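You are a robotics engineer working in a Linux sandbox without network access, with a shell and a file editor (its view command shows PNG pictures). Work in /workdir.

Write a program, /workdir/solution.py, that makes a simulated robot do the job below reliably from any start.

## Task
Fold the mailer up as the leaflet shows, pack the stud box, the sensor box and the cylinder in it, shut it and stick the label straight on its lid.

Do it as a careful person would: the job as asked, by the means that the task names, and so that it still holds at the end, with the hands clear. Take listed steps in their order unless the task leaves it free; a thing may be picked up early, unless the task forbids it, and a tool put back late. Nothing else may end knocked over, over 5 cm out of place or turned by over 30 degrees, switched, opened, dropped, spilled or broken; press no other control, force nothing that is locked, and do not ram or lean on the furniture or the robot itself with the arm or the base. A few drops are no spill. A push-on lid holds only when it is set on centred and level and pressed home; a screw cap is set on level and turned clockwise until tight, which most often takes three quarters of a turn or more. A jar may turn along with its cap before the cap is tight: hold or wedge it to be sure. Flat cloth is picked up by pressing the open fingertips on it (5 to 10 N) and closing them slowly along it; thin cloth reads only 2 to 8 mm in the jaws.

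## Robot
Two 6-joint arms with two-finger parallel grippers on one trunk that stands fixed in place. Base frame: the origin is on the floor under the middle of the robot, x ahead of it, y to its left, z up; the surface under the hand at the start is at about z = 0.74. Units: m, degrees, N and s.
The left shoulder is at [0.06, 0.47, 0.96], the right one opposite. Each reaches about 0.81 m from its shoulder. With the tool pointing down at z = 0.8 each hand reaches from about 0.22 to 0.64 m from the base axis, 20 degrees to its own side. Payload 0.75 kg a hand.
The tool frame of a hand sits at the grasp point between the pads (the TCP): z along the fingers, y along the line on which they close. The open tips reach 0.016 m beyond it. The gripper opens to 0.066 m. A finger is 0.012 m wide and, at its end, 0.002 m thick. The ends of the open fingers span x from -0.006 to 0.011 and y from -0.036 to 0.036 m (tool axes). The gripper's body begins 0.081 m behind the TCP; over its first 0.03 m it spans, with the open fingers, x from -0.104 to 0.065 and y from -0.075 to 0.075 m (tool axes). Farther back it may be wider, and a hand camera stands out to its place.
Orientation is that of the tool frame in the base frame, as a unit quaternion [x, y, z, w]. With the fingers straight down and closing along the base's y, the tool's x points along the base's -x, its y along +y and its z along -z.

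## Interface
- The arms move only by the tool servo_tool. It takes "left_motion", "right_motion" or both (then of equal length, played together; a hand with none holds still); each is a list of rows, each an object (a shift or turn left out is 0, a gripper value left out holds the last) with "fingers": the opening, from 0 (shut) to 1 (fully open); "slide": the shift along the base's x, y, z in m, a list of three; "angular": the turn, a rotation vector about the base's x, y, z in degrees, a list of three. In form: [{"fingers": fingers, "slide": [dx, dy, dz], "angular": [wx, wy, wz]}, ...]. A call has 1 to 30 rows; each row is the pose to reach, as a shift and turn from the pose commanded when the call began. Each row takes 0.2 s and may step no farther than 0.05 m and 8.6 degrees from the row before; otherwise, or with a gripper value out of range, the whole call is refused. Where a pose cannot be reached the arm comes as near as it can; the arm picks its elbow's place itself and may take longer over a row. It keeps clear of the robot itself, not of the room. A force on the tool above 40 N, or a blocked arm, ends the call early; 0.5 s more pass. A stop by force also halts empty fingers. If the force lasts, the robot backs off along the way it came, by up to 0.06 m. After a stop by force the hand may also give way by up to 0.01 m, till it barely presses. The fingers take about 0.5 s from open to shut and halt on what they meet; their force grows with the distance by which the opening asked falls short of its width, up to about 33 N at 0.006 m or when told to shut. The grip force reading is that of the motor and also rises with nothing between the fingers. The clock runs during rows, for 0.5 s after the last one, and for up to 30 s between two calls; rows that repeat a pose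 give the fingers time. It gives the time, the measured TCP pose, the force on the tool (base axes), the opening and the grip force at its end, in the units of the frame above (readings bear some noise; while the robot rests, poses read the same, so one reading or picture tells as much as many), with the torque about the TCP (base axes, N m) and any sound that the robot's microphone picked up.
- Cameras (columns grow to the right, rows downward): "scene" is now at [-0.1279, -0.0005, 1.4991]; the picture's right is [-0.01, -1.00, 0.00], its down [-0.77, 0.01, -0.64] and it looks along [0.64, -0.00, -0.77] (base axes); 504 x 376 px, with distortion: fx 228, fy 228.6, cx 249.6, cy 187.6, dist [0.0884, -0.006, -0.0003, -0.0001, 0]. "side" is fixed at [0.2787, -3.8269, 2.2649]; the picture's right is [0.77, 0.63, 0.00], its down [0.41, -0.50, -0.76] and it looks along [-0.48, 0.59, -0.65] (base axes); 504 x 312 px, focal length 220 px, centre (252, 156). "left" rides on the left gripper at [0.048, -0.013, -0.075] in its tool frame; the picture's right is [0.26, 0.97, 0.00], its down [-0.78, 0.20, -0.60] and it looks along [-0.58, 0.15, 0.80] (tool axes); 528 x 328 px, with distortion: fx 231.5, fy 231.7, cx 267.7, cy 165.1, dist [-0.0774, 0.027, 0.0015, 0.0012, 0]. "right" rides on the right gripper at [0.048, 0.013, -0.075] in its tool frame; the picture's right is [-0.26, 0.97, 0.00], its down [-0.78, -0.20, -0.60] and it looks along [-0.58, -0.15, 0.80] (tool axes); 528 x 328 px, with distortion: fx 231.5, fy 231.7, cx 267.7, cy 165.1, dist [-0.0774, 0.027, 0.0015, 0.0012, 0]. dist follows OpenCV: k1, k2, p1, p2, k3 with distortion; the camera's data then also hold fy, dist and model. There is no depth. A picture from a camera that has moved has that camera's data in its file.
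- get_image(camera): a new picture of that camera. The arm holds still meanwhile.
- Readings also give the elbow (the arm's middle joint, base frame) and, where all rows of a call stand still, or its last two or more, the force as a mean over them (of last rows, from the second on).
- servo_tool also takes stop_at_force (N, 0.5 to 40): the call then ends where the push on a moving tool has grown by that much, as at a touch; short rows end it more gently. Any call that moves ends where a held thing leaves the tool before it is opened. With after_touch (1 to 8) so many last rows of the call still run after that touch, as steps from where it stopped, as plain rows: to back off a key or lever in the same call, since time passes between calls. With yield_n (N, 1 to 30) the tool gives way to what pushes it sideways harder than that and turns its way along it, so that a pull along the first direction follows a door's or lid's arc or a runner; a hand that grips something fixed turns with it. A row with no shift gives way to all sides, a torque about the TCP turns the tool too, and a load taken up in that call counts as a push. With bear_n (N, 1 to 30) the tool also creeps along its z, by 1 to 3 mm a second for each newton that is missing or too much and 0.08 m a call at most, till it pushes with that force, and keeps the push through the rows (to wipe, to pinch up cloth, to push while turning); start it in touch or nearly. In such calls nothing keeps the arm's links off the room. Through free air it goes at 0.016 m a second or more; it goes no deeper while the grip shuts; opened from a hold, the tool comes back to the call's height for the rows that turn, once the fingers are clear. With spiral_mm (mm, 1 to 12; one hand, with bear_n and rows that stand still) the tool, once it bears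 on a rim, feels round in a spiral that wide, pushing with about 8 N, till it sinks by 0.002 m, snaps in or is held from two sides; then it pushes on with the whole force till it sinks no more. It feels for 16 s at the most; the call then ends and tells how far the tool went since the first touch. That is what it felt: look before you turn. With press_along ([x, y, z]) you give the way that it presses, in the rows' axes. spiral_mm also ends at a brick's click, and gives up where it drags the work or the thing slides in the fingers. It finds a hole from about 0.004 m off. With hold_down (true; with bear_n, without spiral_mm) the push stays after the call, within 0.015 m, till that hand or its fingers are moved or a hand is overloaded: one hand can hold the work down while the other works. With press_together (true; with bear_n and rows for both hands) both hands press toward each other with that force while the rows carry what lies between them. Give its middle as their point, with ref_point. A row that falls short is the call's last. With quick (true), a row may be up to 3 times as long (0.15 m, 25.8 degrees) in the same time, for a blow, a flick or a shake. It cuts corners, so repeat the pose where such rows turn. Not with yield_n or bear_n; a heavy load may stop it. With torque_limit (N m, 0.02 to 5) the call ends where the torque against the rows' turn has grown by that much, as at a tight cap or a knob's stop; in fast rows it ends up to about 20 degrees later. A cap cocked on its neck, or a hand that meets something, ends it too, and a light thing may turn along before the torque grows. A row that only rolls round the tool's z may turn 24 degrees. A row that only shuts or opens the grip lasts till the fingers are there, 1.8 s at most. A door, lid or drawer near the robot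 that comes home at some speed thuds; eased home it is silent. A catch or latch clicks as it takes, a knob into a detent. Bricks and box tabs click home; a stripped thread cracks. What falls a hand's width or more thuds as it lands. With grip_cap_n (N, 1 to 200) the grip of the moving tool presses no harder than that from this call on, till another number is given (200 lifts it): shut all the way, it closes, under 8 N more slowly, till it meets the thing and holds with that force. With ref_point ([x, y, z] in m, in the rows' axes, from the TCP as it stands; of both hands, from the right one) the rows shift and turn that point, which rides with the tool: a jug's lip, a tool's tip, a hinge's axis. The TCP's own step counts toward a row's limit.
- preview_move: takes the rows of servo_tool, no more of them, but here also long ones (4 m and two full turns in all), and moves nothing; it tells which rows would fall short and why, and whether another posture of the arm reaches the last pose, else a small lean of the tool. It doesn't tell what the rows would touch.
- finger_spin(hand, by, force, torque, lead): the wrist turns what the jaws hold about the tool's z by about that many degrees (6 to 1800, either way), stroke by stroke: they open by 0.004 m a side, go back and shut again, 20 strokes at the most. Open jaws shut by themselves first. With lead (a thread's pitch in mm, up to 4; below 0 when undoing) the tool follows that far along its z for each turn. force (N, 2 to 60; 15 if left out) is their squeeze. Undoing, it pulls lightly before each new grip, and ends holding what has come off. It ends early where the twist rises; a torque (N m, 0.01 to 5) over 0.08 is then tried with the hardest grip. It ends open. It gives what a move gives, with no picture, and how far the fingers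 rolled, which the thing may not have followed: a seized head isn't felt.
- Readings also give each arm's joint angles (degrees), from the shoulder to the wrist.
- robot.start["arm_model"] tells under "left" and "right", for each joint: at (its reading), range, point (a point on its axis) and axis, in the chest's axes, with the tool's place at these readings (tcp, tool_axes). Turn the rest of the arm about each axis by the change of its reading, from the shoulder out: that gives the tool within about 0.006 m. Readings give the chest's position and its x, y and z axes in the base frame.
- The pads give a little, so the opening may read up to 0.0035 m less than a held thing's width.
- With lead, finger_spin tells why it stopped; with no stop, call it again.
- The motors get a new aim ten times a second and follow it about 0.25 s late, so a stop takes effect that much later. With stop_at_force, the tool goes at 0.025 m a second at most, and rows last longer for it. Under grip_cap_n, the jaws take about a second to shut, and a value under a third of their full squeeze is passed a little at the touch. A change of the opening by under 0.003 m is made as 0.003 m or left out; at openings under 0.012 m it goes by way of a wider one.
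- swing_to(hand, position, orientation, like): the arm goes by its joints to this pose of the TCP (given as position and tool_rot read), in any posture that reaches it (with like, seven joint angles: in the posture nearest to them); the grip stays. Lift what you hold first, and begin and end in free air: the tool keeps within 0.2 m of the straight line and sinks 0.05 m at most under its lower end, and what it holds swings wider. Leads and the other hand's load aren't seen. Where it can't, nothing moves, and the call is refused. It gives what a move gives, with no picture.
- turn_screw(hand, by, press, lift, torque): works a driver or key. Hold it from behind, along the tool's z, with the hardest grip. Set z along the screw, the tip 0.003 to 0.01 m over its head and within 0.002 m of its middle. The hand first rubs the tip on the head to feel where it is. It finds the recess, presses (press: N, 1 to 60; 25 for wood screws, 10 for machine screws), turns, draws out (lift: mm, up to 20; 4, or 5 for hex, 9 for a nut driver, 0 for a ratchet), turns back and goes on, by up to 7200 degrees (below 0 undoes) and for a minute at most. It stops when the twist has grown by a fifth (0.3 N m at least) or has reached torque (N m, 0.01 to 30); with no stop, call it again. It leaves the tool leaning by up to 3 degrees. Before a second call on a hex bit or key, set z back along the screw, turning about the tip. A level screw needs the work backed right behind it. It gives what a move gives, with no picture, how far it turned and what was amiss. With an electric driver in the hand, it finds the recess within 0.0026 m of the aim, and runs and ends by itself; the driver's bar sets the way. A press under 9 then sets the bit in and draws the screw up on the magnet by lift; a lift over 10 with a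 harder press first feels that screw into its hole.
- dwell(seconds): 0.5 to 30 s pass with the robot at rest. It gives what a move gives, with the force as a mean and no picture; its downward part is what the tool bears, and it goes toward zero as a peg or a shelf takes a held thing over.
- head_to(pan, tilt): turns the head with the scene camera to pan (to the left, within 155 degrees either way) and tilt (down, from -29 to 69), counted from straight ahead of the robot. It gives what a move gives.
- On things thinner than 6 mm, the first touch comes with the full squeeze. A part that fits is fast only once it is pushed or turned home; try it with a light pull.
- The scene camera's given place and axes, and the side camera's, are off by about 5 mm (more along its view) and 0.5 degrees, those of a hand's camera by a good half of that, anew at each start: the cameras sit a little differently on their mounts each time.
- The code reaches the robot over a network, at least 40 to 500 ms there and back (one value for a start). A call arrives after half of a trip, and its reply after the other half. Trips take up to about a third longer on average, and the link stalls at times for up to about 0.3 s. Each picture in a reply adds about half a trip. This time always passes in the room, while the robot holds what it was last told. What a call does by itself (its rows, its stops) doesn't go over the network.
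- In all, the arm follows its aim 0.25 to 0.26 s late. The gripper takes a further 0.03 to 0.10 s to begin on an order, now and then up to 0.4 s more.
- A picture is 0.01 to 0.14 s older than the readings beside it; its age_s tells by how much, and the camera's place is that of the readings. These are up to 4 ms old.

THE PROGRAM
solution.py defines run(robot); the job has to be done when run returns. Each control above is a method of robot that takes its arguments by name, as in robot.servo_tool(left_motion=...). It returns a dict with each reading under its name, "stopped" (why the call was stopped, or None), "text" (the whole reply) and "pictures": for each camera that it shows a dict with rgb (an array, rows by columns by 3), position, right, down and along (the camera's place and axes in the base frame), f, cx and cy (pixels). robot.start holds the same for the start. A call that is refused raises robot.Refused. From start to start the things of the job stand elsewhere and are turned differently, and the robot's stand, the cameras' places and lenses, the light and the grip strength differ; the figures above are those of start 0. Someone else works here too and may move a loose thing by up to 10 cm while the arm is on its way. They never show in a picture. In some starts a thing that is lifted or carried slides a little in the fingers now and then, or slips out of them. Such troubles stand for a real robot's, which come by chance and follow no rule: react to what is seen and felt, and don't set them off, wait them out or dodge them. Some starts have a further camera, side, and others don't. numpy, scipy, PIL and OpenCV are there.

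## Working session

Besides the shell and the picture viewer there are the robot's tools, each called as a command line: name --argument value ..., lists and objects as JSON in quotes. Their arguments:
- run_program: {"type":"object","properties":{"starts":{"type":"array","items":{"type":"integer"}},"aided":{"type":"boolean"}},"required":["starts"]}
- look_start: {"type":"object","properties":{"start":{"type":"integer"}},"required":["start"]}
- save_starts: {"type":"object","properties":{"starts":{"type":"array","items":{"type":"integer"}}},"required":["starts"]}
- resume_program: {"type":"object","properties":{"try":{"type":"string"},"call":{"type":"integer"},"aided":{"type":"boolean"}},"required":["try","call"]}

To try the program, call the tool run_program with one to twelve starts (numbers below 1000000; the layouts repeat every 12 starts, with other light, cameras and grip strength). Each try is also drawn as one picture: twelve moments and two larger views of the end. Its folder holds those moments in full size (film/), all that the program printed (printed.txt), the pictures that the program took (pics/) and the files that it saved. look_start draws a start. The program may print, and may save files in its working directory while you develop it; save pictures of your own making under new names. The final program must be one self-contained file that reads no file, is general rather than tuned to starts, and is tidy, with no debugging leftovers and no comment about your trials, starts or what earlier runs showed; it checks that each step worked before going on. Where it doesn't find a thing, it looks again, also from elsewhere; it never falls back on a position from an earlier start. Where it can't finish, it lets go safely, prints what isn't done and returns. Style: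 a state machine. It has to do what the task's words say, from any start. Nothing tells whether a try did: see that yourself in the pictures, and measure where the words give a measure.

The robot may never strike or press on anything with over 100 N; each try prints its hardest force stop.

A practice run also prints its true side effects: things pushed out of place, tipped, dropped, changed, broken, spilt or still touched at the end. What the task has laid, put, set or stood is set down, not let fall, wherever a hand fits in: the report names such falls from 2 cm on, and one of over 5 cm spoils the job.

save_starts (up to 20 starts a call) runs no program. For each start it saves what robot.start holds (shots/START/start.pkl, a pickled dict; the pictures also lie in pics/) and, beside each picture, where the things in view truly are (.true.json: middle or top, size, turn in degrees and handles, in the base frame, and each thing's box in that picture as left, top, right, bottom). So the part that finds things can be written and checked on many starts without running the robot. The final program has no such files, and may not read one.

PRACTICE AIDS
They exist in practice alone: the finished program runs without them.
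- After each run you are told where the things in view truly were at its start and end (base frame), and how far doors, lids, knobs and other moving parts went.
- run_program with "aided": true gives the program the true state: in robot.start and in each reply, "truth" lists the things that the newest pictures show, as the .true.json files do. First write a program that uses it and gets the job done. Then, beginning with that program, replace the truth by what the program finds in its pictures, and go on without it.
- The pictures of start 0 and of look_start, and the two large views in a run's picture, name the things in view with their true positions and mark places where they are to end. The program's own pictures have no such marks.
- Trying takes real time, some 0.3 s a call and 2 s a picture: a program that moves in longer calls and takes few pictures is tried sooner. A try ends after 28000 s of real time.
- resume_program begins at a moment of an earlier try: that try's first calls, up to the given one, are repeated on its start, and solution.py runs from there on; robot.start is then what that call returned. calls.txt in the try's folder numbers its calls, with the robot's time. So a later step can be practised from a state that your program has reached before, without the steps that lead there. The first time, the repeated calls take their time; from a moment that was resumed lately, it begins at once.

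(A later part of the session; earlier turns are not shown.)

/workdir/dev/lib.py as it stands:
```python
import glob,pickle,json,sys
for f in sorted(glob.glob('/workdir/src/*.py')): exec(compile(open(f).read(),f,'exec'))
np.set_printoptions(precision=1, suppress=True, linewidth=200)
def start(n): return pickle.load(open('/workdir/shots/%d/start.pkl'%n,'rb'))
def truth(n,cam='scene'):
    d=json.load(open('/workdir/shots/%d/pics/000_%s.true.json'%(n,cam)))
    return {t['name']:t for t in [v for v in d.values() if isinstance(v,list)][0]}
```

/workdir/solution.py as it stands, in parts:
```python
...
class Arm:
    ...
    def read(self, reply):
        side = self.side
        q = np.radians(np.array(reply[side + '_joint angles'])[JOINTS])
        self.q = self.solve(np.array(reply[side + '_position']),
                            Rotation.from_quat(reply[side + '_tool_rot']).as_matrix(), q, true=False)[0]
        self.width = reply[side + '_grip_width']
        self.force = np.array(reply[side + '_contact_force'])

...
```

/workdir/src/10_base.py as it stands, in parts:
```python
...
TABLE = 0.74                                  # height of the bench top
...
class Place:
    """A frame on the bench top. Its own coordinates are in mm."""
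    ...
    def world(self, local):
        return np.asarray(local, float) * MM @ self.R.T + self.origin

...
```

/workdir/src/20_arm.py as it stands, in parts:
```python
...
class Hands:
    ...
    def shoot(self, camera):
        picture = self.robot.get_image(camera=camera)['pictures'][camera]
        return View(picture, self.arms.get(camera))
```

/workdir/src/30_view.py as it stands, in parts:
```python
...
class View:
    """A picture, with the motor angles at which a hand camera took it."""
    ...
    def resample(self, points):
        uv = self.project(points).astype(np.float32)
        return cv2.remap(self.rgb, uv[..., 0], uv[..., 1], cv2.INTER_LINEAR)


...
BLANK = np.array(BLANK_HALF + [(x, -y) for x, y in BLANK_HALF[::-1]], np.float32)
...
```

```bash
cd /workdir && for r in 041 042 043; do d=$(ls -d runs/${r}_*); echo "### $d"; awk '/^def run\(robot\)/{p=1} p' $d/solution.py; cat $d/printed.txt | head -40; done; python3 - <<'E'
exec(open('/workdir/dev/lib.py').read())
for n in range(12):
    t=truth(n)
    print(n,' | '.join('%s(%.0f,%.0f,%.0f)'%(k[:6],v['centre'][0]*1000,v['centre'][1]*1000,v.get('yaw',0)) for k,v in t.items() if 'centre' in v and not k.startswith('mailer ')))
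print(json.dumps(truth(0))[:3000])
E
```

```text
### runs/041_start2
def run(robot):
    H,d=load(robot,'/workdir/runs/039_start2/ck_lifted.pkl'); F=Folder(H,d['P']); Z=np.zeros(3); look(F); out=np.array([0,1.])
    def inner(o,psi,d): return on_panel('left inner',{'left outer':o,'left top':min(psi*.7,90),'left inner':psi-min(psi*.7,90)},0,168.1+d,-2)
    def free(o,psi,d,w,lam):
        A=attitude(0,0,lam); return (inner(o,psi,d)+A[:,1]*w/2,A),w/1000
    def locked(psi,d):
        I=inner(90,psi,d); O=np.array([0,100.2,min(36,I[2])]); v=O-I
        return ((I+O)/2,attitude(0,0,np.degrees(np.arctan2(-v[2],v[1])))),np.linalg.norm(v)/1000
    def play(steps,n=3):
        plan=[];ws=[]; a=H['left']; g=a.goal.copy(); w0=play.w
        for pose,w in steps:
            rows=H.trace('left',[F.place.pose(*pose)],.06); a.goal=rows[-1]
            plan+=rows; ws+=list(np.linspace(w0,w,len(rows)+1)[1:]); w0=w
        a.goal=g; play.w=w0; H.play({'left':plan},{'left':ws})
    play.w=0
    A=attitude(0,0,50)
    F.go('left',([0,245,60],A),([0,240,18],A),fingers=0); T(F,'low',['left'])
    for st in ([(0,60,28,0,50)],[(15,60,28,0,50),(30,60,28,0,52)],[(45,60,28,10,55),(60,60,28,35,55)],[(75,60,28,55,55),(88,62,28,60,55)]):
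        play([free(*s) for s in st]); T(F,'%s'%(st[-1],),['left'])
    H.shoot('scene'); save('up',H,P=F.place)
    for st in ([(70,29),(80,30),(90,31)],[(105,32),(120,34)],[(135,36),(150,38)],[(160,38),(170,38)],[(180,38)]):
        play([locked(*s) for s in st]); T(F,'%s'%(st[-1],),['left'])
    H.grip('left',0); T(F,'pinch',['left']); H.shoot('scene'); H.shoot('left'); H.shoot('right')
    H.grip('left',.03); T(F,'open',['left'])
    save('rolled',H,P=F.place)
156 low m(0,0,1,a0,t0) B=68 F=76 Li=7 Lt=21 Rbe=-13 Rfe=-12 | l(-0,239,18)e(-0,-1,-0)f(-4,1,2)w0
157 (0, 60, 28, 0, 50) m(0,0,1,a0,t0) B=68 F=76 Lbe=80 Li=14 Lo=7 Lt=37 Rbe=-13 Rfe=-12 | l(1,182,28)e(1,0,-1)f(-2,2,-2)w0
158 (30, 60, 28, 0, 52) m(0,0,1,a0,t0) B=68 Lbe=80 Lfe=83 Li=14 Lo=33 Lt=37 Rbe=-13 Rfe=-12 | l(1,158,65)e(1,1,-3)f(-0,2,-3)w0
159 (60, 60, 28, 35, 55) m(0,0,1,a0,t0) B=68 Lbe=80 Lfe=83 Li=13 Lo=64 Lt=36 Rbe=-13 Rfe=-12 | l(1,126,74)e(1,-0,0)f(-3,2,2)w35
160 (88, 62, 28, 60, 55) m(0,0,1,a0,t0) B=68 Lbe=87 Lfe=88 Li=17 Lo=84 Lt=46 Rbe=-13 Rfe=-12 | l(1,89,63)e(1,-1,2)f(-3,2,3)w60
checkpoint up at call 161
162 (90, 31) m(0,0,1,a0,t0) B=68 Lbe=102 Lfe=99 Li=23 Lo=91 Lt=58 Rbe=-13 Rfe=-12 | l(1,79,56)e(1,-1,3)f(-1,3,0)w52
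163 (120, 34) m(0,0,1,a0,t0) B=68 Lbe=105 Lfe=107 Li=68 Lo=94 Lt=45 Rbe=-13 Rfe=-12 | l(2,78,48)e(2,-2,5)f(-4,3,5)w41
164 (150, 38) m(0,0,1,a0,t0) B=68 Lbe=98 Lfe=100 Li=100 Lo=92 Lt=31 Rbe=-13 Rfe=-12 | l(3,80,47)e(3,-5,14)f(-7,7,19)w30
165 (170, 38) m(0,0,1,a-1,t0) B=68 Lbe=89 Lfe=89 Li=109 Lo=89 Lt=27 Rbe=-13 Rfe=-12 | l(3,84,47)e(3,-7,20)f(-3,1,18)w27
166 (180, 38) m(0,0,1,a-1,t0) B=68 Lbe=89 Lfe=89 Li=110 Lo=89 Lt=26 Rbe=-13 Rfe=-12 | l(3,84,47)e(3,-10,21)f(-1,-5,13)w27
167 pinch m(0,0,1,a-1,t0) B=67 Lbe=89 Lfe=89 Li=110 Lo=89 Lt=26 Rbe=-13 Rfe=-12 | l(3,84,47)e(3,-10,21)f(-0,-4,13)w27
171 open m(0,0,1,a-1,t0) B=67 Lbe=89 Lfe=89 Li=106 Lo=89 Lt=28 Rbe=-13 Rfe=-12 | l(4,84,47)e(4,-11,20)f(1,-5,5)w31
checkpoint rolled at call 171
### runs/042_start2
def run(robot):
    H,d=load(robot,'/workdir/runs/027_start2/ck_pinched.pkl'); F=Folder(H,d['P']); A0=attitude(90,-12,-22); Z=np.zeros(3)
    def pin(phi,r,psi,steep=65):
        return polar([56.5,86,1.5],[1,0],r,phi),rot('y',-psi)@rot('z',-steep)@pointing([0,-1,0],[-1,0,0])
    def grasp(b,l,twist=0,x=204,y=86):
        return on_panel('lid',{'back':b,'lid':l},x,y),pin(0,0,b+l-twist)[1]
    F.go('left',*[pin(*a) for a in ((62,148,72),(66,155,55),(70,155,45),(74,151,40),(82,140,42))],speed=.08); T(F,'pin',['left'])
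    F.go('left',grasp(110,-60,10),grasp(128,-68,5),grasp(138,-72,0),speed=.08); T(F,'crank')
    F.let_go('right',15); F.go('right',([-30,-110,70],A0)); T(F,'holder off'); look(F)
    for t in (0,30,60,120):
        F.go('left',grasp(138,-72),speed=.08)
        F.go('left',grasp(148,-78),speed=.08,load=np.array([0,0,-10.]))
        for k in range(t//30): H.take(H.robot.dwell(seconds=30))
        T(F,'peak %d'%t,['left']); print(time.time()%10000)
        F.go('left',grasp(138,-72),speed=.08,load=Z); 
        F.go('left',grasp(120,-60),grasp(100,-48),speed=.08); H.grip('left',.04); F.go('left',grasp(92,-44)); T(F,'free',['left']); look(F)
        a=angles(H.robot)
        if 'B' in a and 'lid' in a: F.go('left',grasp(a['B'],a['lid']))
        H.grip('left',0)
50 pin m(0,1,1,a1,t0) B=102 Lw=5 lid=-44 | l(83,92,137)e(7,6,-3)f(13,-3,-1)w5
51 crank m(0,1,1,a1,t0) B=126 lid=-62 | l(54,91,129)e(10,5,8)f(11,1,8)w2 r(-16,50,7)e(-1,9,16)f(-5,-2,16)w0
54 holder off m(-0,-4,1,a1,t0) Lw=-2 lid=-62 | l(47,86,129)e(3,0,9)f(4,-0,6)w2 r(-30,-111,69)e(0,-1,-1)f(2,4,-2)w0
56 peak 0 m(-1,-3,1,a1,t0) Lbe=-3 Rbe=-3 lid=-69 | l(35,86,123)e(3,0,9)f(5,-1,13)w2
8750.910855770111
60 free m(-3,-3,1,a1,t0) lid=-35 | l(109,89,123)e(-1,3,-4)f(-6,4,0)w40
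64 peak 30 m(-15,-7,2,a4,t0) B=128 Lw=-5 lid=-62 | l(26,87,120)e(-6,0,5)f(-1,-1,7)w2
8848.666944265366
68 free m(-7,-7,1,a3,t0) lid=-32 | l(111,88,125)e(-0,2,-2)f(-7,4,0)w40
73 peak 60 m(-9,-8,3,a5,t1) B=136 Lbe=-2 Lw=-7 Rbe=-2 lid=-71 | l(27,86,119)e(-5,-0,5)f(-1,-1,8)w3
8999.93477678299
77 free m(-6,-8,1,a4,t0) B=74 lid=-36 | l(110,89,124)e(-0,3,-3)f(-6,5,1)w40
85 peak 120 m(-10,-3,2,a3,t0) B=138 Lbe=-5 Lw=-4 Rbe=-5 lid=-72 | l(28,87,119)e(-4,1,5)f(-2,-0,10)w3
9291.249036073685
89 free m(-8,-3,1,a2,t0) B=77 Lw=-2 lid=-39 | l(109,88,124)e(-2,2,-4)f(-5,4,-0)w40
### runs/043_start2
def run(robot):
    H,d=load(robot,'/workdir/runs/039_start2/ck_lifted.pkl'); F=Folder(H,d['P']); Z=np.zeros(3); look(F); out=np.array([0,1.])
    F.let_go('right',40); F.go('right',([0,-150,70],attitude(90,0,-45)),fingers=.03); look(F)
    def wall(b,back=0):
        A=rot('y',90-b)@attitude(90,0,-54); return on_panel('back',{'back':b},56.5+14,-80)-back*A[:,2],A
    F.go('right',wall(72,100),wall(72,50)); H.settle('right'); F.go('right',wall(70),speed=.06); T(F,'straddle')
    H.grip('right',0,rows=4); T(F,'pinched'); F.go('right',wall(80),wall(90),speed=.04); T(F,'upright'); H.shoot('scene'); look(F)
    save('wall',H,P=F.place)
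    def inner(o,psi,d): return on_panel('left inner',{'left outer':o,'left top':min(psi*.7,90),'left inner':psi-min(psi*.7,90)},0,168.1+d,-2)
    def free(o,psi,d,w,lam):
        A=attitude(0,0,lam); return (inner(o,psi,d)+A[:,1]*w/2,A),w/1000
    def locked(psi,d):
        I=inner(90,psi,d); O=np.array([0,100.2,min(36,I[2])]); v=O-I
        return ((I+O)/2,attitude(0,0,np.degrees(np.arctan2(-v[2],v[1])))),np.linalg.norm(v)/1000
    def play(steps,n=3):
        plan=[];ws=[]; a=H['left']; g=a.goal.copy(); w0=play.w
        for pose,w in steps:
            rows=H.trace('left',[F.place.pose(*pose)],.06); a.goal=rows[-1]
            plan+=rows; ws+=list(np.linspace(w0,w,len(rows)+1)[1:]); w0=w
        a.goal=g; play.w=w0; H.play({'left':plan},{'left':ws})
    play.w=0
    A=attitude(0,0,50)
    F.go('left',([0,245,60],A),([0,240,18],A),fingers=0); T(F,'low',['left'])
    for st in ([(0,60,28,0,50)],[(15,60,28,0,50),(30,60,28,0,52)],[(45,60,28,10,55),(60,60,28,35,55)],[(75,60,28,55,55),(88,62,28,60,55)]):
        play([free(*s) for s in st]); T(F,'%s'%(st[-1],),['left'])
    H.shoot('scene'); save('up',H,P=F.place)
    for st in ([(70,29),(80,30),(90,31)],[(105,32),(120,34)],[(135,36),(150,38)],[(160,38),(170,38)],[(180,38)]):
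        play([locked(*s) for s in st]); T(F,'%s'%(st[-1],))
    H.grip('left',0); T(F,'pinch',['left']); H.shoot('scene')
    H.grip('left',.03); T(F,'open',['left'])
    save('rolled',H,P=F.place)
162 straddle m(2,5,2,a3,t0) B=68 Lbe=80 Li=7 Lt=21 Rbe=-13 | l(-1,207,66)e(-1,2,-0)f(2,-1,-3)w42 r(61,-80,15)e(-1,0,1)f(-4,-3,3)w30
163 pinched m(-1,10,2,a1,t0) B=69 Lbe=80 Lfe=83 Li=7 Lt=21 Rbe=-3 | l(-1,207,66)e(-1,2,0)f(2,-1,-2)w42 r(60,-78,15)e(-1,2,0)f(-4,-3,2)w2
164 upright m(0,10,2,a1,t0) B=89 Lbe=80 Li=7 Lt=21 Rbe=-4 | l(-1,207,66)e(-1,2,0)f(2,-1,-2)w42 r(56,-78,17)e(-1,2,1)f(4,3,-3)w2
checkpoint wall at call 165
166 low m(0,0,2,a0,t0) B=89 Li=7 Lt=21 Rbe=-3 Rfe=-12 | l(-0,241,17)e(-0,1,-1)f(-3,1,3)w0
167 (0, 60, 28, 0, 50) m(2,-2,2,a0,t0) B=90 Lbe=80 Lfe=83 Li=14 Lo=7 Lt=37 Rbe=-3 | l(2,182,30)e(2,0,1)f(-0,1,-2)w0
168 (30, 60, 28, 0, 52) m(2,-1,2,a-1,t1) B=88 Lbe=82 Lfe=83 Li=14 Lo=32 Lt=38 Rbe=-3 Rw=2 | l(2,157,67)e(2,0,-1)f(0,1,-3)w0
169 (60, 60, 28, 35, 55) m(2,-1,3,a-1,t1) B=88 Lbe=87 Lfe=83 Li=14 Lo=62 Lt=38 Rbe=-3 Rw=2 | l(1,127,73)e(1,1,-0)f(-4,3,3)w35
170 (88, 62, 28, 60, 55) m(2,-1,2,a-1,t1) B=89 Lbe=89 Lfe=88 Li=16 Lo=86 Lt=44 Rbe=-3 Rw=2 | l(1,89,62)e(1,-1,1)f(-4,2,4)w61
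checkpoint up at call 171
172 (90, 31) m(2,-1,3,a-1,t1) B=89 Lbe=90 Lfe=97 Li=22 Lo=90 Lt=61 Rbe=-3 Rw=2 | l(2,81,56)e(2,-0,3)f(-1,2,0)w51 r(54,-91,17)e(-0,0,2)f(1,-1,-3)w2
173 (120, 34) m(2,-1,3,a-1,t1) B=90 Lbe=90 Lfe=97 Li=53 Lo=90 Lt=62 Rbe=-4 Rw=2 | l(3,79,48)e(3,-2,5)f(-3,3,5)w42 r(54,-91,17)e(-0,0,2)f(3,1,-2)w2
174 (150, 38) m(2,-1,3,a-1,t1) B=90 Lbe=90 Lfe=93 Li=93 Lo=90 Lt=52 Rbe=-4 | l(3,83,40)e(3,-3,8)f(-4,4,6)w28 r(54,-91,17)e(-0,-0,2)f(1,1,-2)w2
175 (170, 38) m(3,-2,3,a-1,t1) B=90 Lbe=90 Lfe=89 Li=110 Lo=89 Lt=47 Rbe=-3 | l(4,87,39)e(4,-5,11)f(3,-5,9)w20 r(55,-92,18)e(0,-1,2)f(2,0,-3)w2
176 (180, 38) m(3,-2,3,a-1,t1) B=90 Lbe=90 Lfe=89 Li=115 Lo=90 Lt=47 Rbe=-4 | l(4,88,39)e(4,-7,12)f(3,-7,6)w17 r(55,-92,18)e(0,-1,2)f(2,1,-3)w2
177 pinch m(3,-2,3,a-1,t1) B=90 Lbe=90 Lfe=89 Li=116 Lo=90 Lt=48 Rbe=-4 | l(4,89,39)e(4,-6,12)f(3,-5,6)w16
179 open m(2,0,3,a-1,t1) B=90 Lbe=90 Lfe=89 Li=111 Lo=89 Lt=44 Rbe=-4 | l(4,91,38)e(4,-4,11)f(4,-4,1)w30
checkpoint rolled at call 179
0 mailer(329,59,-108) | stud b(405,331,165) | sensor(588,240,-63) | cylind(439,439,104) | label(444,-253,-125)
1 mailer(325,40,-77) | stud b(446,344,151) | sensor(436,257,-176) | cylind(215,376,-56) | label(409,-290,-105)
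2 mailer(291,9,-95) | stud b(233,347,-79) | sensor(373,317,-90) | cylind(520,319,50) | label(449,-286,-99)
3 mailer(295,27,-82) | stud b(332,475,17) | sensor(390,316,6) | cylind(604,239,-170) | label(482,-270,-108)
4 mailer(293,146,-59) | stud b(257,369,-54) | sensor(321,484,52) | cylind(541,376,-81) | label(262,-262,-103)
5 mailer(357,131,-115) | stud b(568,302,151) | sensor(306,442,177) | cylind(535,471,-60) | label(393,-263,-88)
6 mailer(353,106,-125) | stud b(276,437,-68) | sensor(507,457,-5) | cylind(370,335,152) | label(529,-299,-53)
7 mailer(318,61,-108) | stud b(356,418,167) | sensor(470,433,-75) | cylind(462,315,156) | label(329,-281,-82)
8 mailer(322,77,-45) | stud b(286,408,-96) | sensor(374,439,115) | cylind(496,471,-9) | label(491,-303,-74)
9 mailer(340,113,-105) | stud b(487,424,-35) | sensor(281,397,-134) | cylind(520,246,-135) | label(311,-325,-88)
10 mailer(317,10,-98) | stud b(335,349,-84) | sensor(548,226,166) | cylind(428,443,1) | label(412,-266,-126)
11 mailer(307,45,-88) | stud b(276,355,-68) | sensor(373,356,-68) | cylind(478,301,-88) | label(282,-276,-82)
{"mailer": {"name": "mailer", "centre": [0.329, 0.059, 0.741], "size": [0.196, 0.113, 0.003], "yaw": -108.0, "tilt": 0, "foot_top_z": [0.74, 0.743], "box": [203, 204, 262, 244]}, "stud box": {"name": "stud box", "centre": [0.405, 0.331, 0.749], "size": [0.085, 0.05, 0.018], "yaw": 165.0, "tilt": 0, "foot_top_z": [0.74, 0.758], "box": [152, 195, 176, 216]}, "mailer inside": {"name": "mailer inside", "top": [0.333, 0.058, 0.743], "size": [0.152, 0.086], "yaw": -108.0}, "sensor box": {"name": "sensor box", "centre": [0.588, 0.24, 0.748], "size": [0.095, 0.04, 0.016], "yaw": -63.0, "tilt": 0, "foot_top_z": [0.74, 0.756], "box": [183, 165, 207, 179]}, "cylinder": {"name": "cylinder", "centre": [0.439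, 0.439, 0.748], "size": [0.08, 0.032, 0.016], "yaw": 104.0, "tilt": 0, "foot_top_z": [0.74, 0.756], "box": [127, 192, 150, 205]}, "label": {"name": "label", "centre": [0.444, -0.253, 0.815], "size": [0.1, 0.076, 0.0], "yaw": -125.0, "tilt": 0, "foot_top_z": [0.815, 0.816], "box": [298, 175, 328, 198]}, "mailer back wall": {"name": "mailer back wall", "centre": [0.413, 0.032, 0.741], "moves": "turns", "axis": [-0.31, -0.95, 0.0], "pivot": [0.383, 0.042, 0.741], "now": -0.0, "shut_open": [90.0, 0.0], "box": [215, 192, 266, 217]}, "mailer right back ear": {"name": "mailer right back ear", "centre": [0.374, -0.082, 0.741], "handles": [[0.364, -0.099, 0.741]], "moves": "turns", "axis": [-0.95, 0.31, 0.0], "pivot": [0.384, -0.059, 0.741], "now": 0.0, "shut_open": [90.0, 0.0], "box": [262, 204, 277, 220]}, "mailer right outer wall": {"name": "mailer right outer wall", "centre": [0.289, -0.064, 0.741], "moves": "turns", "axis": [-0.95, 0.31, 0.0], "pivot": [0.299, -0.034, 0.741], "now": -0.0, "shut_open": [90.0, 0.0], "box": [253, 217, 279, 249]}, "mailer left inner wall": {"name": "mailer left inner wall", "centre": [0.391, 0.249, 0.741], "handles": [[0.398, 0.271, 0.741]], "moves": "turns", "axis": [0.95, -0.31, 0.0], "pivot": [0.381, 0.219, 0.741], "now": 0.0, "shut_open": [90.0, 0.0], "box": [172, 197, 198, 222]}, "mailer left wall top": {"name": "mailer left wall top", "centre": [0.38, 0.216, 0.741], "moves": "turns", "axis": [0.95, -0.31, 0.0], "pivot": [0.379, 0.213, 0.741], "now": 0.0, "shut_open": [90.0, 0.0], "box": [186, 201, 200, 223]}, "mailer right wall top": {"name": "mailer right wall top", "centre": [0.278, -0.098, 0.741], "moves": "turns", "axis": [-0.95, 0.31, 0.0], "pivot": [0.279, -0.094, 0.741], "now": 0.0, "shut_open": [90.0, 0.0], "box": [271, 222, 279,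 248]}, "mailer left outer wall": {"name": "mailer left outer wall", "centre": [0.369, 0.183, 0.741], "moves": "turns", "axis": [0.95, -0.31, 0.0], "pivot": [0.359, 0.153, 0.741], "now": -0.0, "shut_open": [90.0, 0.0], "box": [187, 200, 215, 228]}, "mailer lid": {"name": "mailer lid", "centre": [0.495, 0.005, 0.741], "moves": "turns", "axis": [-0.31, -0.95, 0.0], "pivot": [0.443, 0.022, 0.741], "now": -0.0, "shut_open": [90.0, 0.0], "box": [224, 175, 271, 204]}, "mailer front wall": {"name":
```

```bash
cd /workdir && ls shots/0 shots/0/pics; python3 - <<'E'
import cv2,numpy as np
ims=[cv2.imread('/workdir/shots/%d/pics/000_scene.png'%n)[90:300,90:400] for n in range(12)]
ims=[cv2.resize(i,None,fx=1.5,fy=1.5,interpolation=cv2.INTER_CUBIC) for i in ims]
cv2.imwrite('/workdir/pics/all12.png',np.vstack([np.hstack(ims[i:i+4]) for i in (0,4,8)]))
E
```

```text
shots/0:
pics
start.pkl

shots/0/pics:
000_left.json
000_left.png
000_left.true.json
000_right.json
000_right.png
000_right.true.json
000_scene.json
000_scene.png
000_scene.true.json
000_side.json
000_side.png
000_side.true.json
```

View /workdir/pics/all12.png

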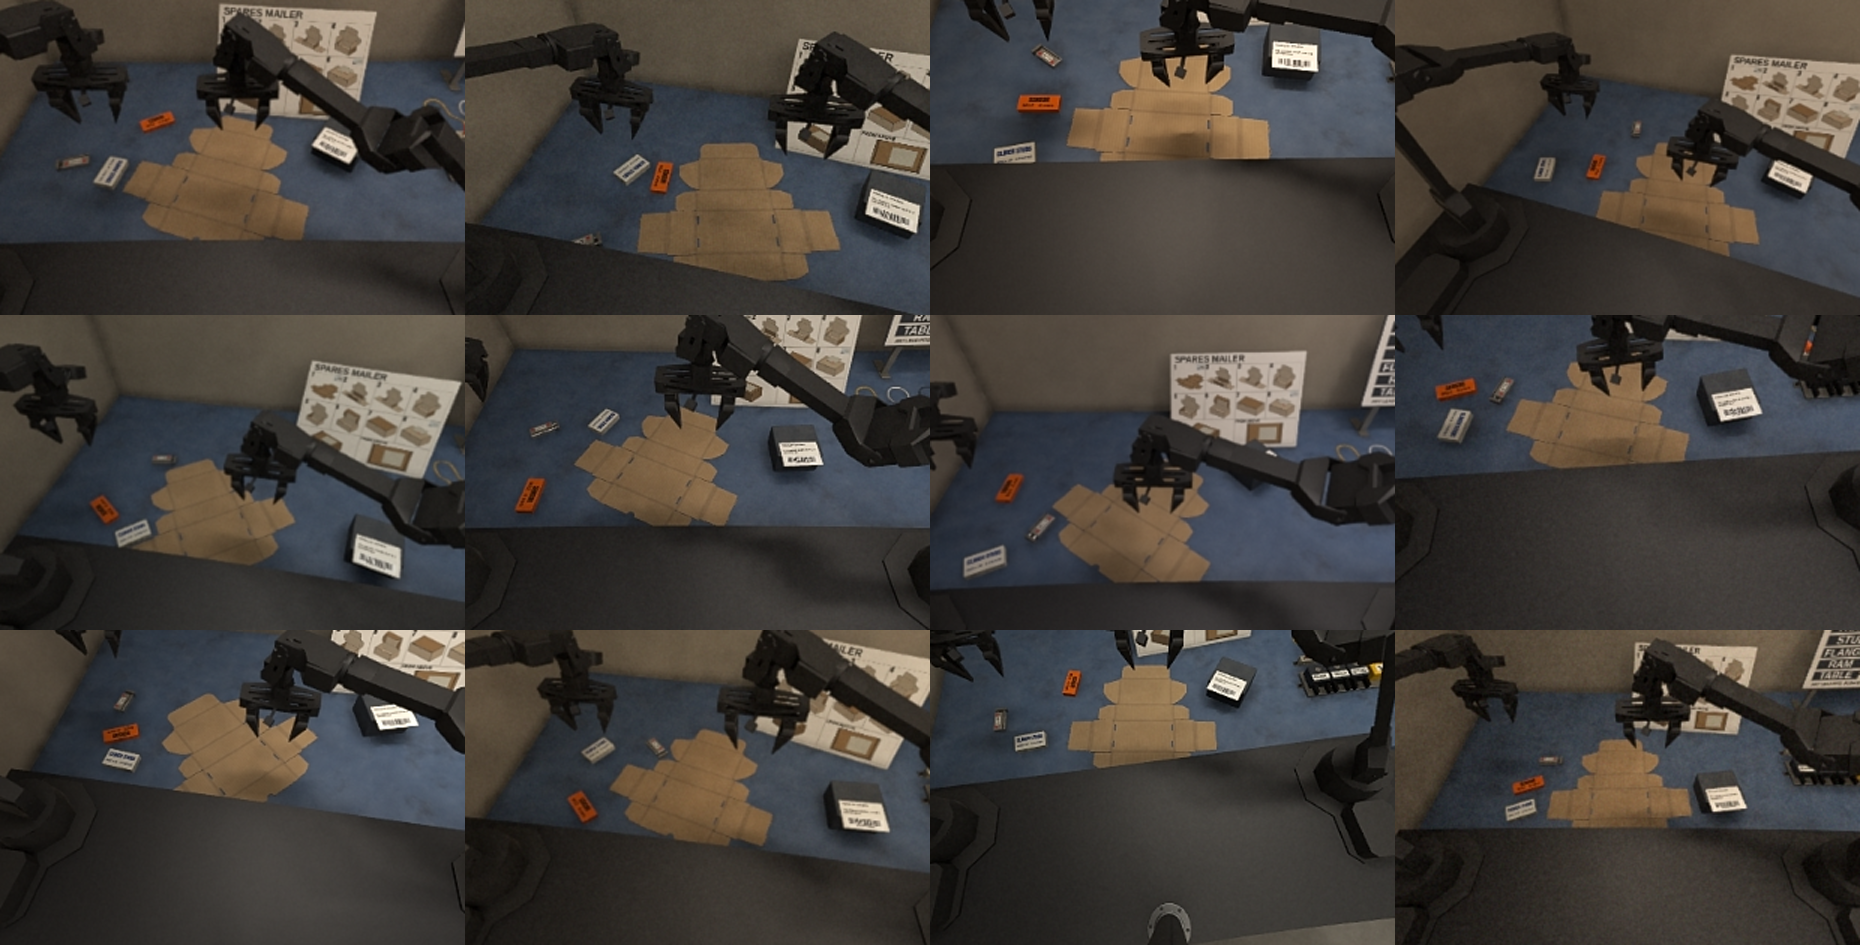

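```bash
cd /workdir && cat > dev/top.py <<'E'
exec(open('/workdir/dev/lib.py').read())
ims=[]
for n in range(12):
    v=View(start(n)['pictures']['scene'])
    x,y=np.meshgrid(np.arange(.92,.12,-.003),np.arange(.78,-.6,-.003),indexing='ij')
    im=np.clip(v.resample(np.stack([x,y,x*0+TABLE],-1))*1.5,0,255).astype(np.uint8)[...,::-1].copy()
    px=lambda p:(int((.78-p[1])/.003),int((.92-p[0])/.003))
    for a in (.2,.4,.6,.8): cv2.line(im,px((a,.78)),px((a,-.6)),(90,90,90))
    for a in (-.4,-.2,0,.2,.4,.6): cv2.line(im,px((.12,a)),px((.92,a)),(90,90,90))
    cv2.polylines(im,[np.array([px(p) for p in Place(.30,.06,0).world(np.c_[BLANK,BLANK[:,0]*0])])],True,(0,255,0))
    cv2.putText(im,str(n),(3,15),0,.6,(0,255,255)); ims.append(im)
cv2.imwrite('/workdir/pics/top12.png',np.vstack([np.hstack(ims[i:i+4]) for i in (0,4,8)]))
E
python3 dev/top.py
```

```text
(no output)
```

View /workdir/pics/top12.png

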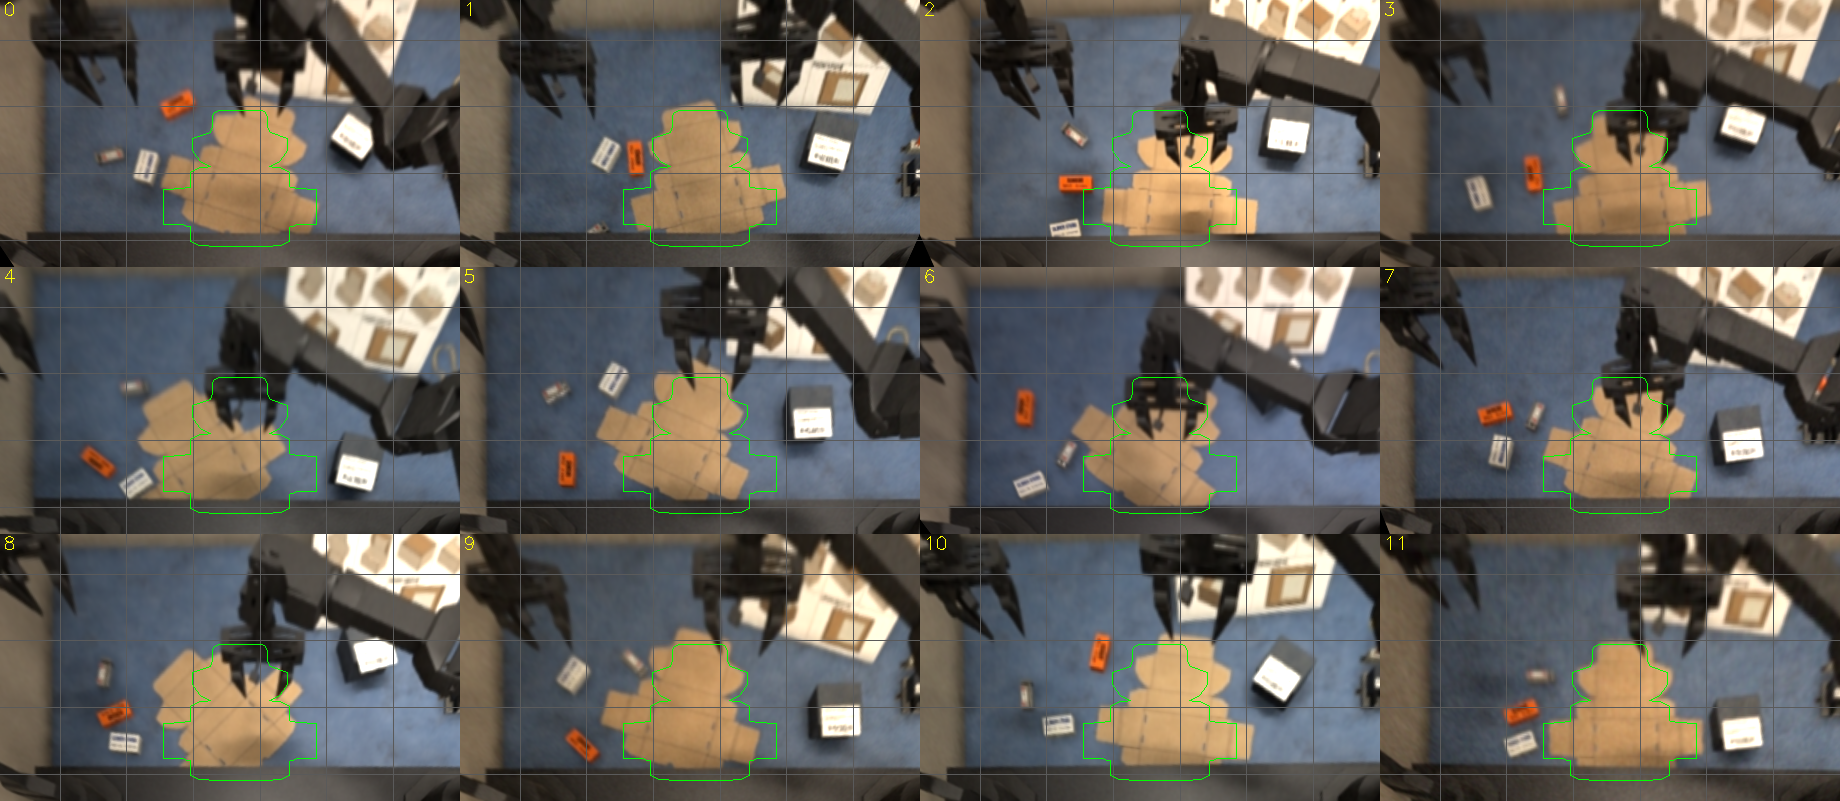

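```bash
cd /workdir && for r in 032 037 044; do d=$(ls -d runs/${r}_*); echo "### $d"; awk '/^def run\(robot\)/{p=1} p' $d/solution.py | cut -c1-260 | head -32; cut -c1-170 $d/printed.txt | head -22; done
```

```text
### runs/032_start2
def run(robot):
    H,d=load(robot,'/workdir/runs/030_start2/ck_drag2.pkl'); F=Folder(H,d['P'])
    F.drag('right',Place(.40,.02,0),-130); look(F); print(F.place); T(F,'dragged')
    AH=attitude(66,4,-35); F.go('right',([9,-79,40],AH),fingers=0); F.hold('right',9,-79,AH,0,10); H.press('right',F.place.R@[-3,0,-10]); look(F); T(F,'held')
    A=attitude(-100,-9,12); edge=np.array([-119.5,-49]); out=np.array([-1.,0])
    F.go('left',([-30,180,170],attitude(-90,0,10)),fingers=.066)
    F.go('left',([-100,20,80],A),(np.r_[edge,40],A),at=pad(A,out,.066)); T(F,'over')
    save('over',H,P=F.place)
    at=F.catch_edge('left',edge,out,A); T(F,'caught')
    C=[-56.5,-49,1.5]
    F.go('left',*[(polar(C,out,46+max(b-15,0)*.08,b),A) for b in range(0,71,5)],at=at,speed=.08); T(F,'lifted')
    F.go('left',(polar(C,out,66,55),A),(polar(C,out,72,30),A),at=at); T(F,'off',[]); look(F)
    def AP(b): return attitude(np.interp(b,[20,100],[-90,-70]),np.interp(b,[20,100],[-9,-32]),np.interp(b,[20,100],[12,15]))
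    at=pad(A,out,.018)
    F.go('left',(polar(C,out,70,10),AP(20)),fingers=.018,at=at); 
    F.go('left',(polar(C,out,55,13),AP(20)),at=at); T(F,'under')
    for bs in ((20,30,40,50),(60,70,80),(90,100),(110,122)):
        F.go('left',*[(polar(C,out,52,b),AP(b)) for b in bs],speed=.08,at=at); T(F,'push %d'%bs[-1])
    H.shoot('scene')
    F.let_go('right',15); F.go('right',([9,-150,70],AH)); T(F,'holder off'); look(F)
    for bs in ((135,145),(155,),(165,),(180,)):
        F.go('left',*[(polar(C,out,55,b),AP(b)) for b in bs],speed=.08,at=at); T(F,'push %d'%bs[-1],['left'])
    H.shoot('scene')
    F.go('left',*[(polar(C,out,r,b),AP(b)) for r,b in ((55,150),(55,120),(58,90),(62,60),(85,60))],at=at); T(F,'free',[])
    save('front',H,P=F.place)
(0.3900, 0.0210, 2.0)
82 dragged m(0,0,2,a0,t0) B=73 Rbe=-13 lid=-48 | l(3,228,170)e(-2,1,0)f(1,-1,-1)w50 r(3,-132,44)e(1,0,-0)f(-1,-1,-3)w64
90 held m(0,0,1,a0,t0) B=72 Rbe=-13 lid=-48 | l(4,228,172)e(-2,1,2)f(1,-1,-1)w50 r(8,-77,6)e(-2,2,2)f(6,1,16)w0
92 over m(0,0,1,a0,t0) B=72 Rbe=-13 lid=-48 | l(-89,-52,44)e(-2,2,-2)f(-2,6,1)w66 r(8,-77,6)e(-2,2,2)f(6,-1,15)w0
checkpoint over at call 92
   [96] stops so far: 1, the hardest at 40 N
   [96] stopped in row 1 (left hand): the force on the tool passed its limit at 40 N (the readings are from after the stop); the commanded pose is now the measured one
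Traceback (most recent call last):
  File "solution.py", line 764, in run
    at=F.catch_edge('left',edge,out,A); T(F,'caught')
  File "solution.py", line 686, in catch_edge
    self.hands.grip(side, 0.038)
    ~~~~~~~~~~~~~~~^^^^^^^^^^^^^
  File "solution.py", line 336, in grip
    self.play({side: [self.arms[side].goal] * 3}, {side: width}, **options)
    ~~~~~~~~~^^^^^^^^^^^^^^^^^^^^^^^^^^^^^^^^^^^^^^^^^^^^^^^^^^^^^^^^^^^^^^
  File "solution.py", line 294, in play
    raise Trouble('a move was cut short: %s' % (self.reply["stopped"] or "out of reach"))
### runs/037_start2
def run(robot):
    H,d=load(robot,'/workdir/runs/032_start2/ck_over.pkl'); F=Folder(H,d['P']); AH=attitude(66,4,-35); Z=np.zeros(3)
    H.press('right',F.place.R@[-4,0,-14]); look(F)
    y=-52; A=attitude(-96,-11,12); out=np.array([-1.,0]); w=.042; at=pad(A,out,w); C=[-56.5,y,1.5]
    F.catch_edge('left',[-119.5,y],out,A,w); T(F,'caught')
    bs=range(5,66,5)
    F.go('left',*[(polar(C,out,61,b),A) for b in bs],at=at,load=[polar(Z,out,-4-b*.02,b)+polar(Z,out,4+b*.02,b+90) for b in bs],speed=.08); T(F,'lifted')
    F.go('left',(polar(C,out,62,45),A),(polar(C,out,72,30),A),at=at,load=[Z,Z,Z]); T(F,'off',[]); look(F)
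    def AP(b): return attitude(np.interp(b,[20,100],[-90,-70]),np.interp(b,[20,100],[-11,-32]),np.interp(b,[20,100],[12,15]))
    def need(b): return polar(Z,out,(.0097*(b-max(0,.55*(b-14))))/.055,b+90)
    at=pad(A,out,.018)
    F.go('left',(polar(C,out,70,10),AP(20)),fingers=.018,at=at); 
    F.go('left',(polar(C,out,55,13),AP(20)),at=at); T(F,'under')
    for bs in ((20,30,40,50),(60,70,80),(90,100),(110,122)):
        F.go('left',*[(polar(C,out,55,b),AP(b)) for b in bs],speed=.08,at=at,load=[need(b) for b in bs]); T(F,'push %d'%bs[-1])
    H.shoot('scene')
    F.let_go('right',15); F.go('right',([9,-150,70],AH)); T(F,'holder off'); look(F)
    for bs in ((135,145),(155,),(165,)):
        F.go('left',*[(polar(C,out,55,b),AP(b)) for b in bs],speed=.08,at=at,load=[need(b) for b in bs]); T(F,'push %d'%bs[-1],['left'])
    H.shoot('scene')
    F.go('left',*[(polar(C,out,r,b),AP(b)) for r,b in ((55,150),(55,120),(58,90),(62,60),(85,60))],at=at,load=[Z,Z]); T(F,'free',[])
    save('front',H,P=F.place)
98 caught m(0,0,1,a0,t0) B=72 Rbe=-13 lid=-48 | l(-101,-54,5)e(-4,-0,1)f(-8,7,6)w43 r(9,-78,6)e(-2,4,2)f(2,-2,14)w0
99 lifted m(8,-0,1,a-3,t0) B=72 F=70 Rbe=-13 lid=-48 | l(-55,-49,60)e(7,5,-1)f(-7,5,2)w42 r(11,-78,6)e(-0,4,2)f(4,0,12)w0
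100 off m(8,-0,1,a-3,t0) B=72 F=34 Lbe=-13 Rbe=-13 lid=-48 | 
102 under m(0,0,1,a0,t0) B=72 F=21 Lbe=-13 Rbe=-13 lid=-48 | l(-108,-53,17)e(-7,-1,2)f(-8,8,3)w19 r(7,-78,6)e(-0,4,2)f(2,-0,14)w0
103 push 50 m(0,0,1,a0,t0) B=72 F=62 Rbe=-13 lid=-48 | l(-80,-50,50)e(4,0,3)f(1,-8,-3)w18 r(7,-78,6)e(-0,4,2)f(2,-0,14)w0
104 push 80 m(0,0,1,a0,t0) B=72 F=94 Rbe=-13 lid=-48 | l(-49,-45,60)e(9,4,1)f(-1,-8,-3)w18 r(7,-78,6)e(-0,4,2)f(4,-0,13)w0
105 push 100 m(0,0,1,a-1,t0) B=72 F=115 Rbe=-13 lid=-48 | l(-27,-40,60)e(12,8,1)f(-3,-4,3)w18 r(7,-78,6)e(-0,4,2)f(3,0,13)w0
106 push 122 m(0,0,1,a-1,t0) B=72 F=135 Rbe=-13 lid=-48 | l(-10,-39,49)e(10,9,-3)f(-6,4,5)w18 r(7,-78,6)e(-0,4,2)f(3,-1,14)w0
110 holder off m(7,2,1,a-1,t0) B=72 F=135 Lfe=-2 Rbe=-13 Rfe=-2 lid=-48 | l(-4,-36,49)e(15,12,-3)f(-2,3,4)w18 r(7,-149,71)e(-2,1,1)f(4,3,-3)w0
111 push 145 m(14,-1,1,a2,t0) B=72 F=141 Lfe=-7 Rbe=-13 Rfe=-7 lid=-48 | l(9,-41,43)e(13,7,6)f(-4,4,14)w17
112 push 155 m(17,-3,1,a3,t0) B=72 F=145 Lfe=-16 Rbe=-13 Rfe=-16 lid=-48 | l(14,-43,40)e(13,6,12)f(-7,8,20)w17
113 push 165 m(18,-5,1,a3,t0) B=72 F=148 Lfe=-26 Rbe=-13 Rfe=-26 lid=-48 | l(17,-44,37)e(13,4,18)f(-5,9,24)w16
115 free m(10,-5,1,a4,t0) B=72 F=87 Lfe=-12 Rbe=-13 Rfe=-12 lid=-49 | 
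checkpoint front at call 115
### runs/044_start2
def run(robot):
    H,d=load(robot,'/workdir/runs/043_start2/ck_wall.pkl'); F=Folder(H,d['P']); Z=np.zeros(3); look(F); out=np.array([0,1.])
    A=attitude(-90,-25,20)
    F.go('left',([-40,200,100],A),([-95,60,100],A),fingers=0); F.go('left',([-90,50,50],A)); T(F,'at',['left'])
    F.go('left',([-56,50,50],A),speed=.06); H.shoot('scene'); T(F,'nudged',['left']); F.go('left',([-85,50,55],A),speed=.06); H.shoot('scene'); T(F,'off',['left'])
    F.go('left',([-90,70,100],A),([-40,200,100],A))
    def inner(o,psi,d): return on_panel('left inner',{'left outer':o,'left top':min(psi*.7,90),'left inner':psi-min(psi*.7,90)},0,168.1+d,-2)
    def free(o,psi,d,w,lam):
        A=attitude(0,0,lam); return (inner(o,psi,d)+A[:,1]*w/2,A),w/1000
    def locked(psi,d):
        I=inner(90,psi,d); O=np.array([0,100.2,min(36,I[2])]); v=O-I
        return ((I+O)/2,attitude(0,0,np.degrees(np.arctan2(-v[2],v[1])))),np.linalg.norm(v)/1000
    def play(steps,n=3):
        plan=[];ws=[]; a=H['left']; g=a.goal.copy(); w0=play.w
        for pose,w in steps:
            rows=H.trace('left',[F.place.pose(*pose)],.06); a.goal=rows[-1]
            plan+=rows; ws+=list(np.linspace(w0,w,len(rows)+1)[1:]); w0=w
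        a.goal=g; play.w=w0; H.play({'left':plan},{'left':ws})
    play.w=0
    A=attitude(0,0,50)
    F.go('left',([0,245,60],A),([0,240,18],A),fingers=0); T(F,'low',['left'])
    for st in ([(0,60,28,0,50)],[(15,60,28,0,50),(30,60,28,0,52)],[(45,60,28,10,55),(60,60,28,35,55)],[(75,60,28,55,55),(88,62,28,60,55)]):
        play([free(*s) for s in st]); T(F,'%s'%(st[-1],),['left'])
    H.shoot('scene'); save('up',H,P=F.place)
    for st in ([(70,29),(80,30),(90,31)],[(105,32),(120,34)],[(135,36),(150,38)],[(160,38),(170,38)],[(180,38)]):
        play([locked(*s) for s in st]); T(F,'%s'%(st[-1],))
    H.grip('left',0); T(F,'pinch',['left']); H.shoot('scene')
    H.grip('left',.03); T(F,'open',['left'])
    save('rolled',H,P=F.place)
167 at m(1,0,2,a-1,t1) B=89 F=76 Lfe=83 Rbe=-4 Rfe=-12 lid=-49 | l(-90,49,51)e(0,-1,1)f(-1,4,2)w0
169 nudged m(2,0,3,a-1,t1) B=90 F=92 Lbe=80 Lfe=83 Rbe=-4 Rfe=-12 | l(-57,50,50)e(-1,-0,0)f(-4,3,3)w0
171 off m(3,0,3,a-1,t1) B=90 F=87 Lfe=83 Rbe=-4 Rfe=-12 lid=-49 | l(-84,49,55)e(1,-1,0)f(3,-3,-3)w0
173 low m(4,1,3,a-2,t1) B=90 Li=7 Lt=21 Rbe=-4 Rfe=-12 | l(-0,241,18)e(-0,1,-0)f(-4,1,2)w0
174 (0, 60, 28, 0, 50) m(4,0,3,a-2,t1) B=90 Lbe=80 Lfe=83 Li=14 Lo=7 Lt=38 Rbe=-4 | l(1,183,28)e(1,1,-1)f(-3,2,-3)w0
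175 (30, 60, 28, 0, 52) m(4,0,3,a-2,t1) B=88 Lbe=82 Lfe=83 Li=14 Lo=33 Lt=39 Rbe=-4 Rw=2 | l(1,157,65)e(1,0,-2)f(-0,2,-2)w0
176 (60, 60, 28, 35, 55) m(5,0,4,a-2,t1) B=88 Lbe=87 Lfe=85 Li=14 Lo=63 Lt=39 Rbe=-4 Rw=2 | l(1,126,74)e(1,0,1)f(-3,3,2)w35
177 (88, 62, 28, 60, 55) m(5,0,4,a-2,t1) B=89 Lbe=89 Lfe=89 Li=16 Lo=89 Lt=43 Rbe=-5 | l(1,88,63)e(1,-1,2)f(-3,3,3)w61
checkpoint up at call 178
179 (90, 31) m(5,0,4,a-2,t1) B=89 Lbe=90 Lfe=90 Li=18 Lo=90 Lt=67 Rbe=-5 | l(2,81,55)e(2,0,2)f(-1,2,-1)w53 r(55,-90,20)e(1,1,5)f(0,-1,-1)w2
180 (120, 34) m(5,0,4,a-2,t1) B=89 Lbe=90 Lfe=90 Li=19 Lo=90 Lt=96 Rbe=-5 | l(2,80,46)e(2,-1,3)f(-4,4,2)w41 r(55,-91,20)e(1,1,5)f(1,-1,-2)w2
181 (150, 38) m(5,-1,4,a-2,t1) B=90 Lbe=90 Lfe=90 Li=45 Lo=90 Lt=99 Rbe=-4 | l(2,83,37)e(2,-2,5)f(-5,3,4)w30 r(56,-91,20)e(1,-0,4)f(-0,-0,-2)w2
182 (170, 38) m(6,-3,4,a-2,t1) B=90 Lbe=90 Lfe=89 Li=63 Lo=89 Lt=98 Rbe=-4 | l(4,88,36)e(4,-4,8)f(3,-5,8)w19 r(57,-92,20)e(3,-1,4)f(1,-1,-2)w2
183 (180, 38) m(6,-2,4,a-2,t1) B=90 Lbe=90 Lfe=89 Li=69 Lo=89 Lt=93 Rbe=-4 | l(3,89,36)e(3,-6,9)f(4,-6,4)w18 r(56,-92,20)e(2,-1,4)f(1,-1,-3)w2
184 pinch m(6,-2,4,a-2,t1) B=90 Lbe=90 Lfe=89 Li=70 Lo=89 Lt=93 Rbe=-4 | l(3,89,36)e(3,-6,9)f(2,-3,3)w17
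186 open m(5,0,4,a-2,t1) B=90 Lbe=89 Lfe=89 Li=64 Lo=89 Lt=90 Rbe=-5 | l(3,91,35)e(3,-4,8)f(4,-4,2)w31
checkpoint rolled at call 186
```

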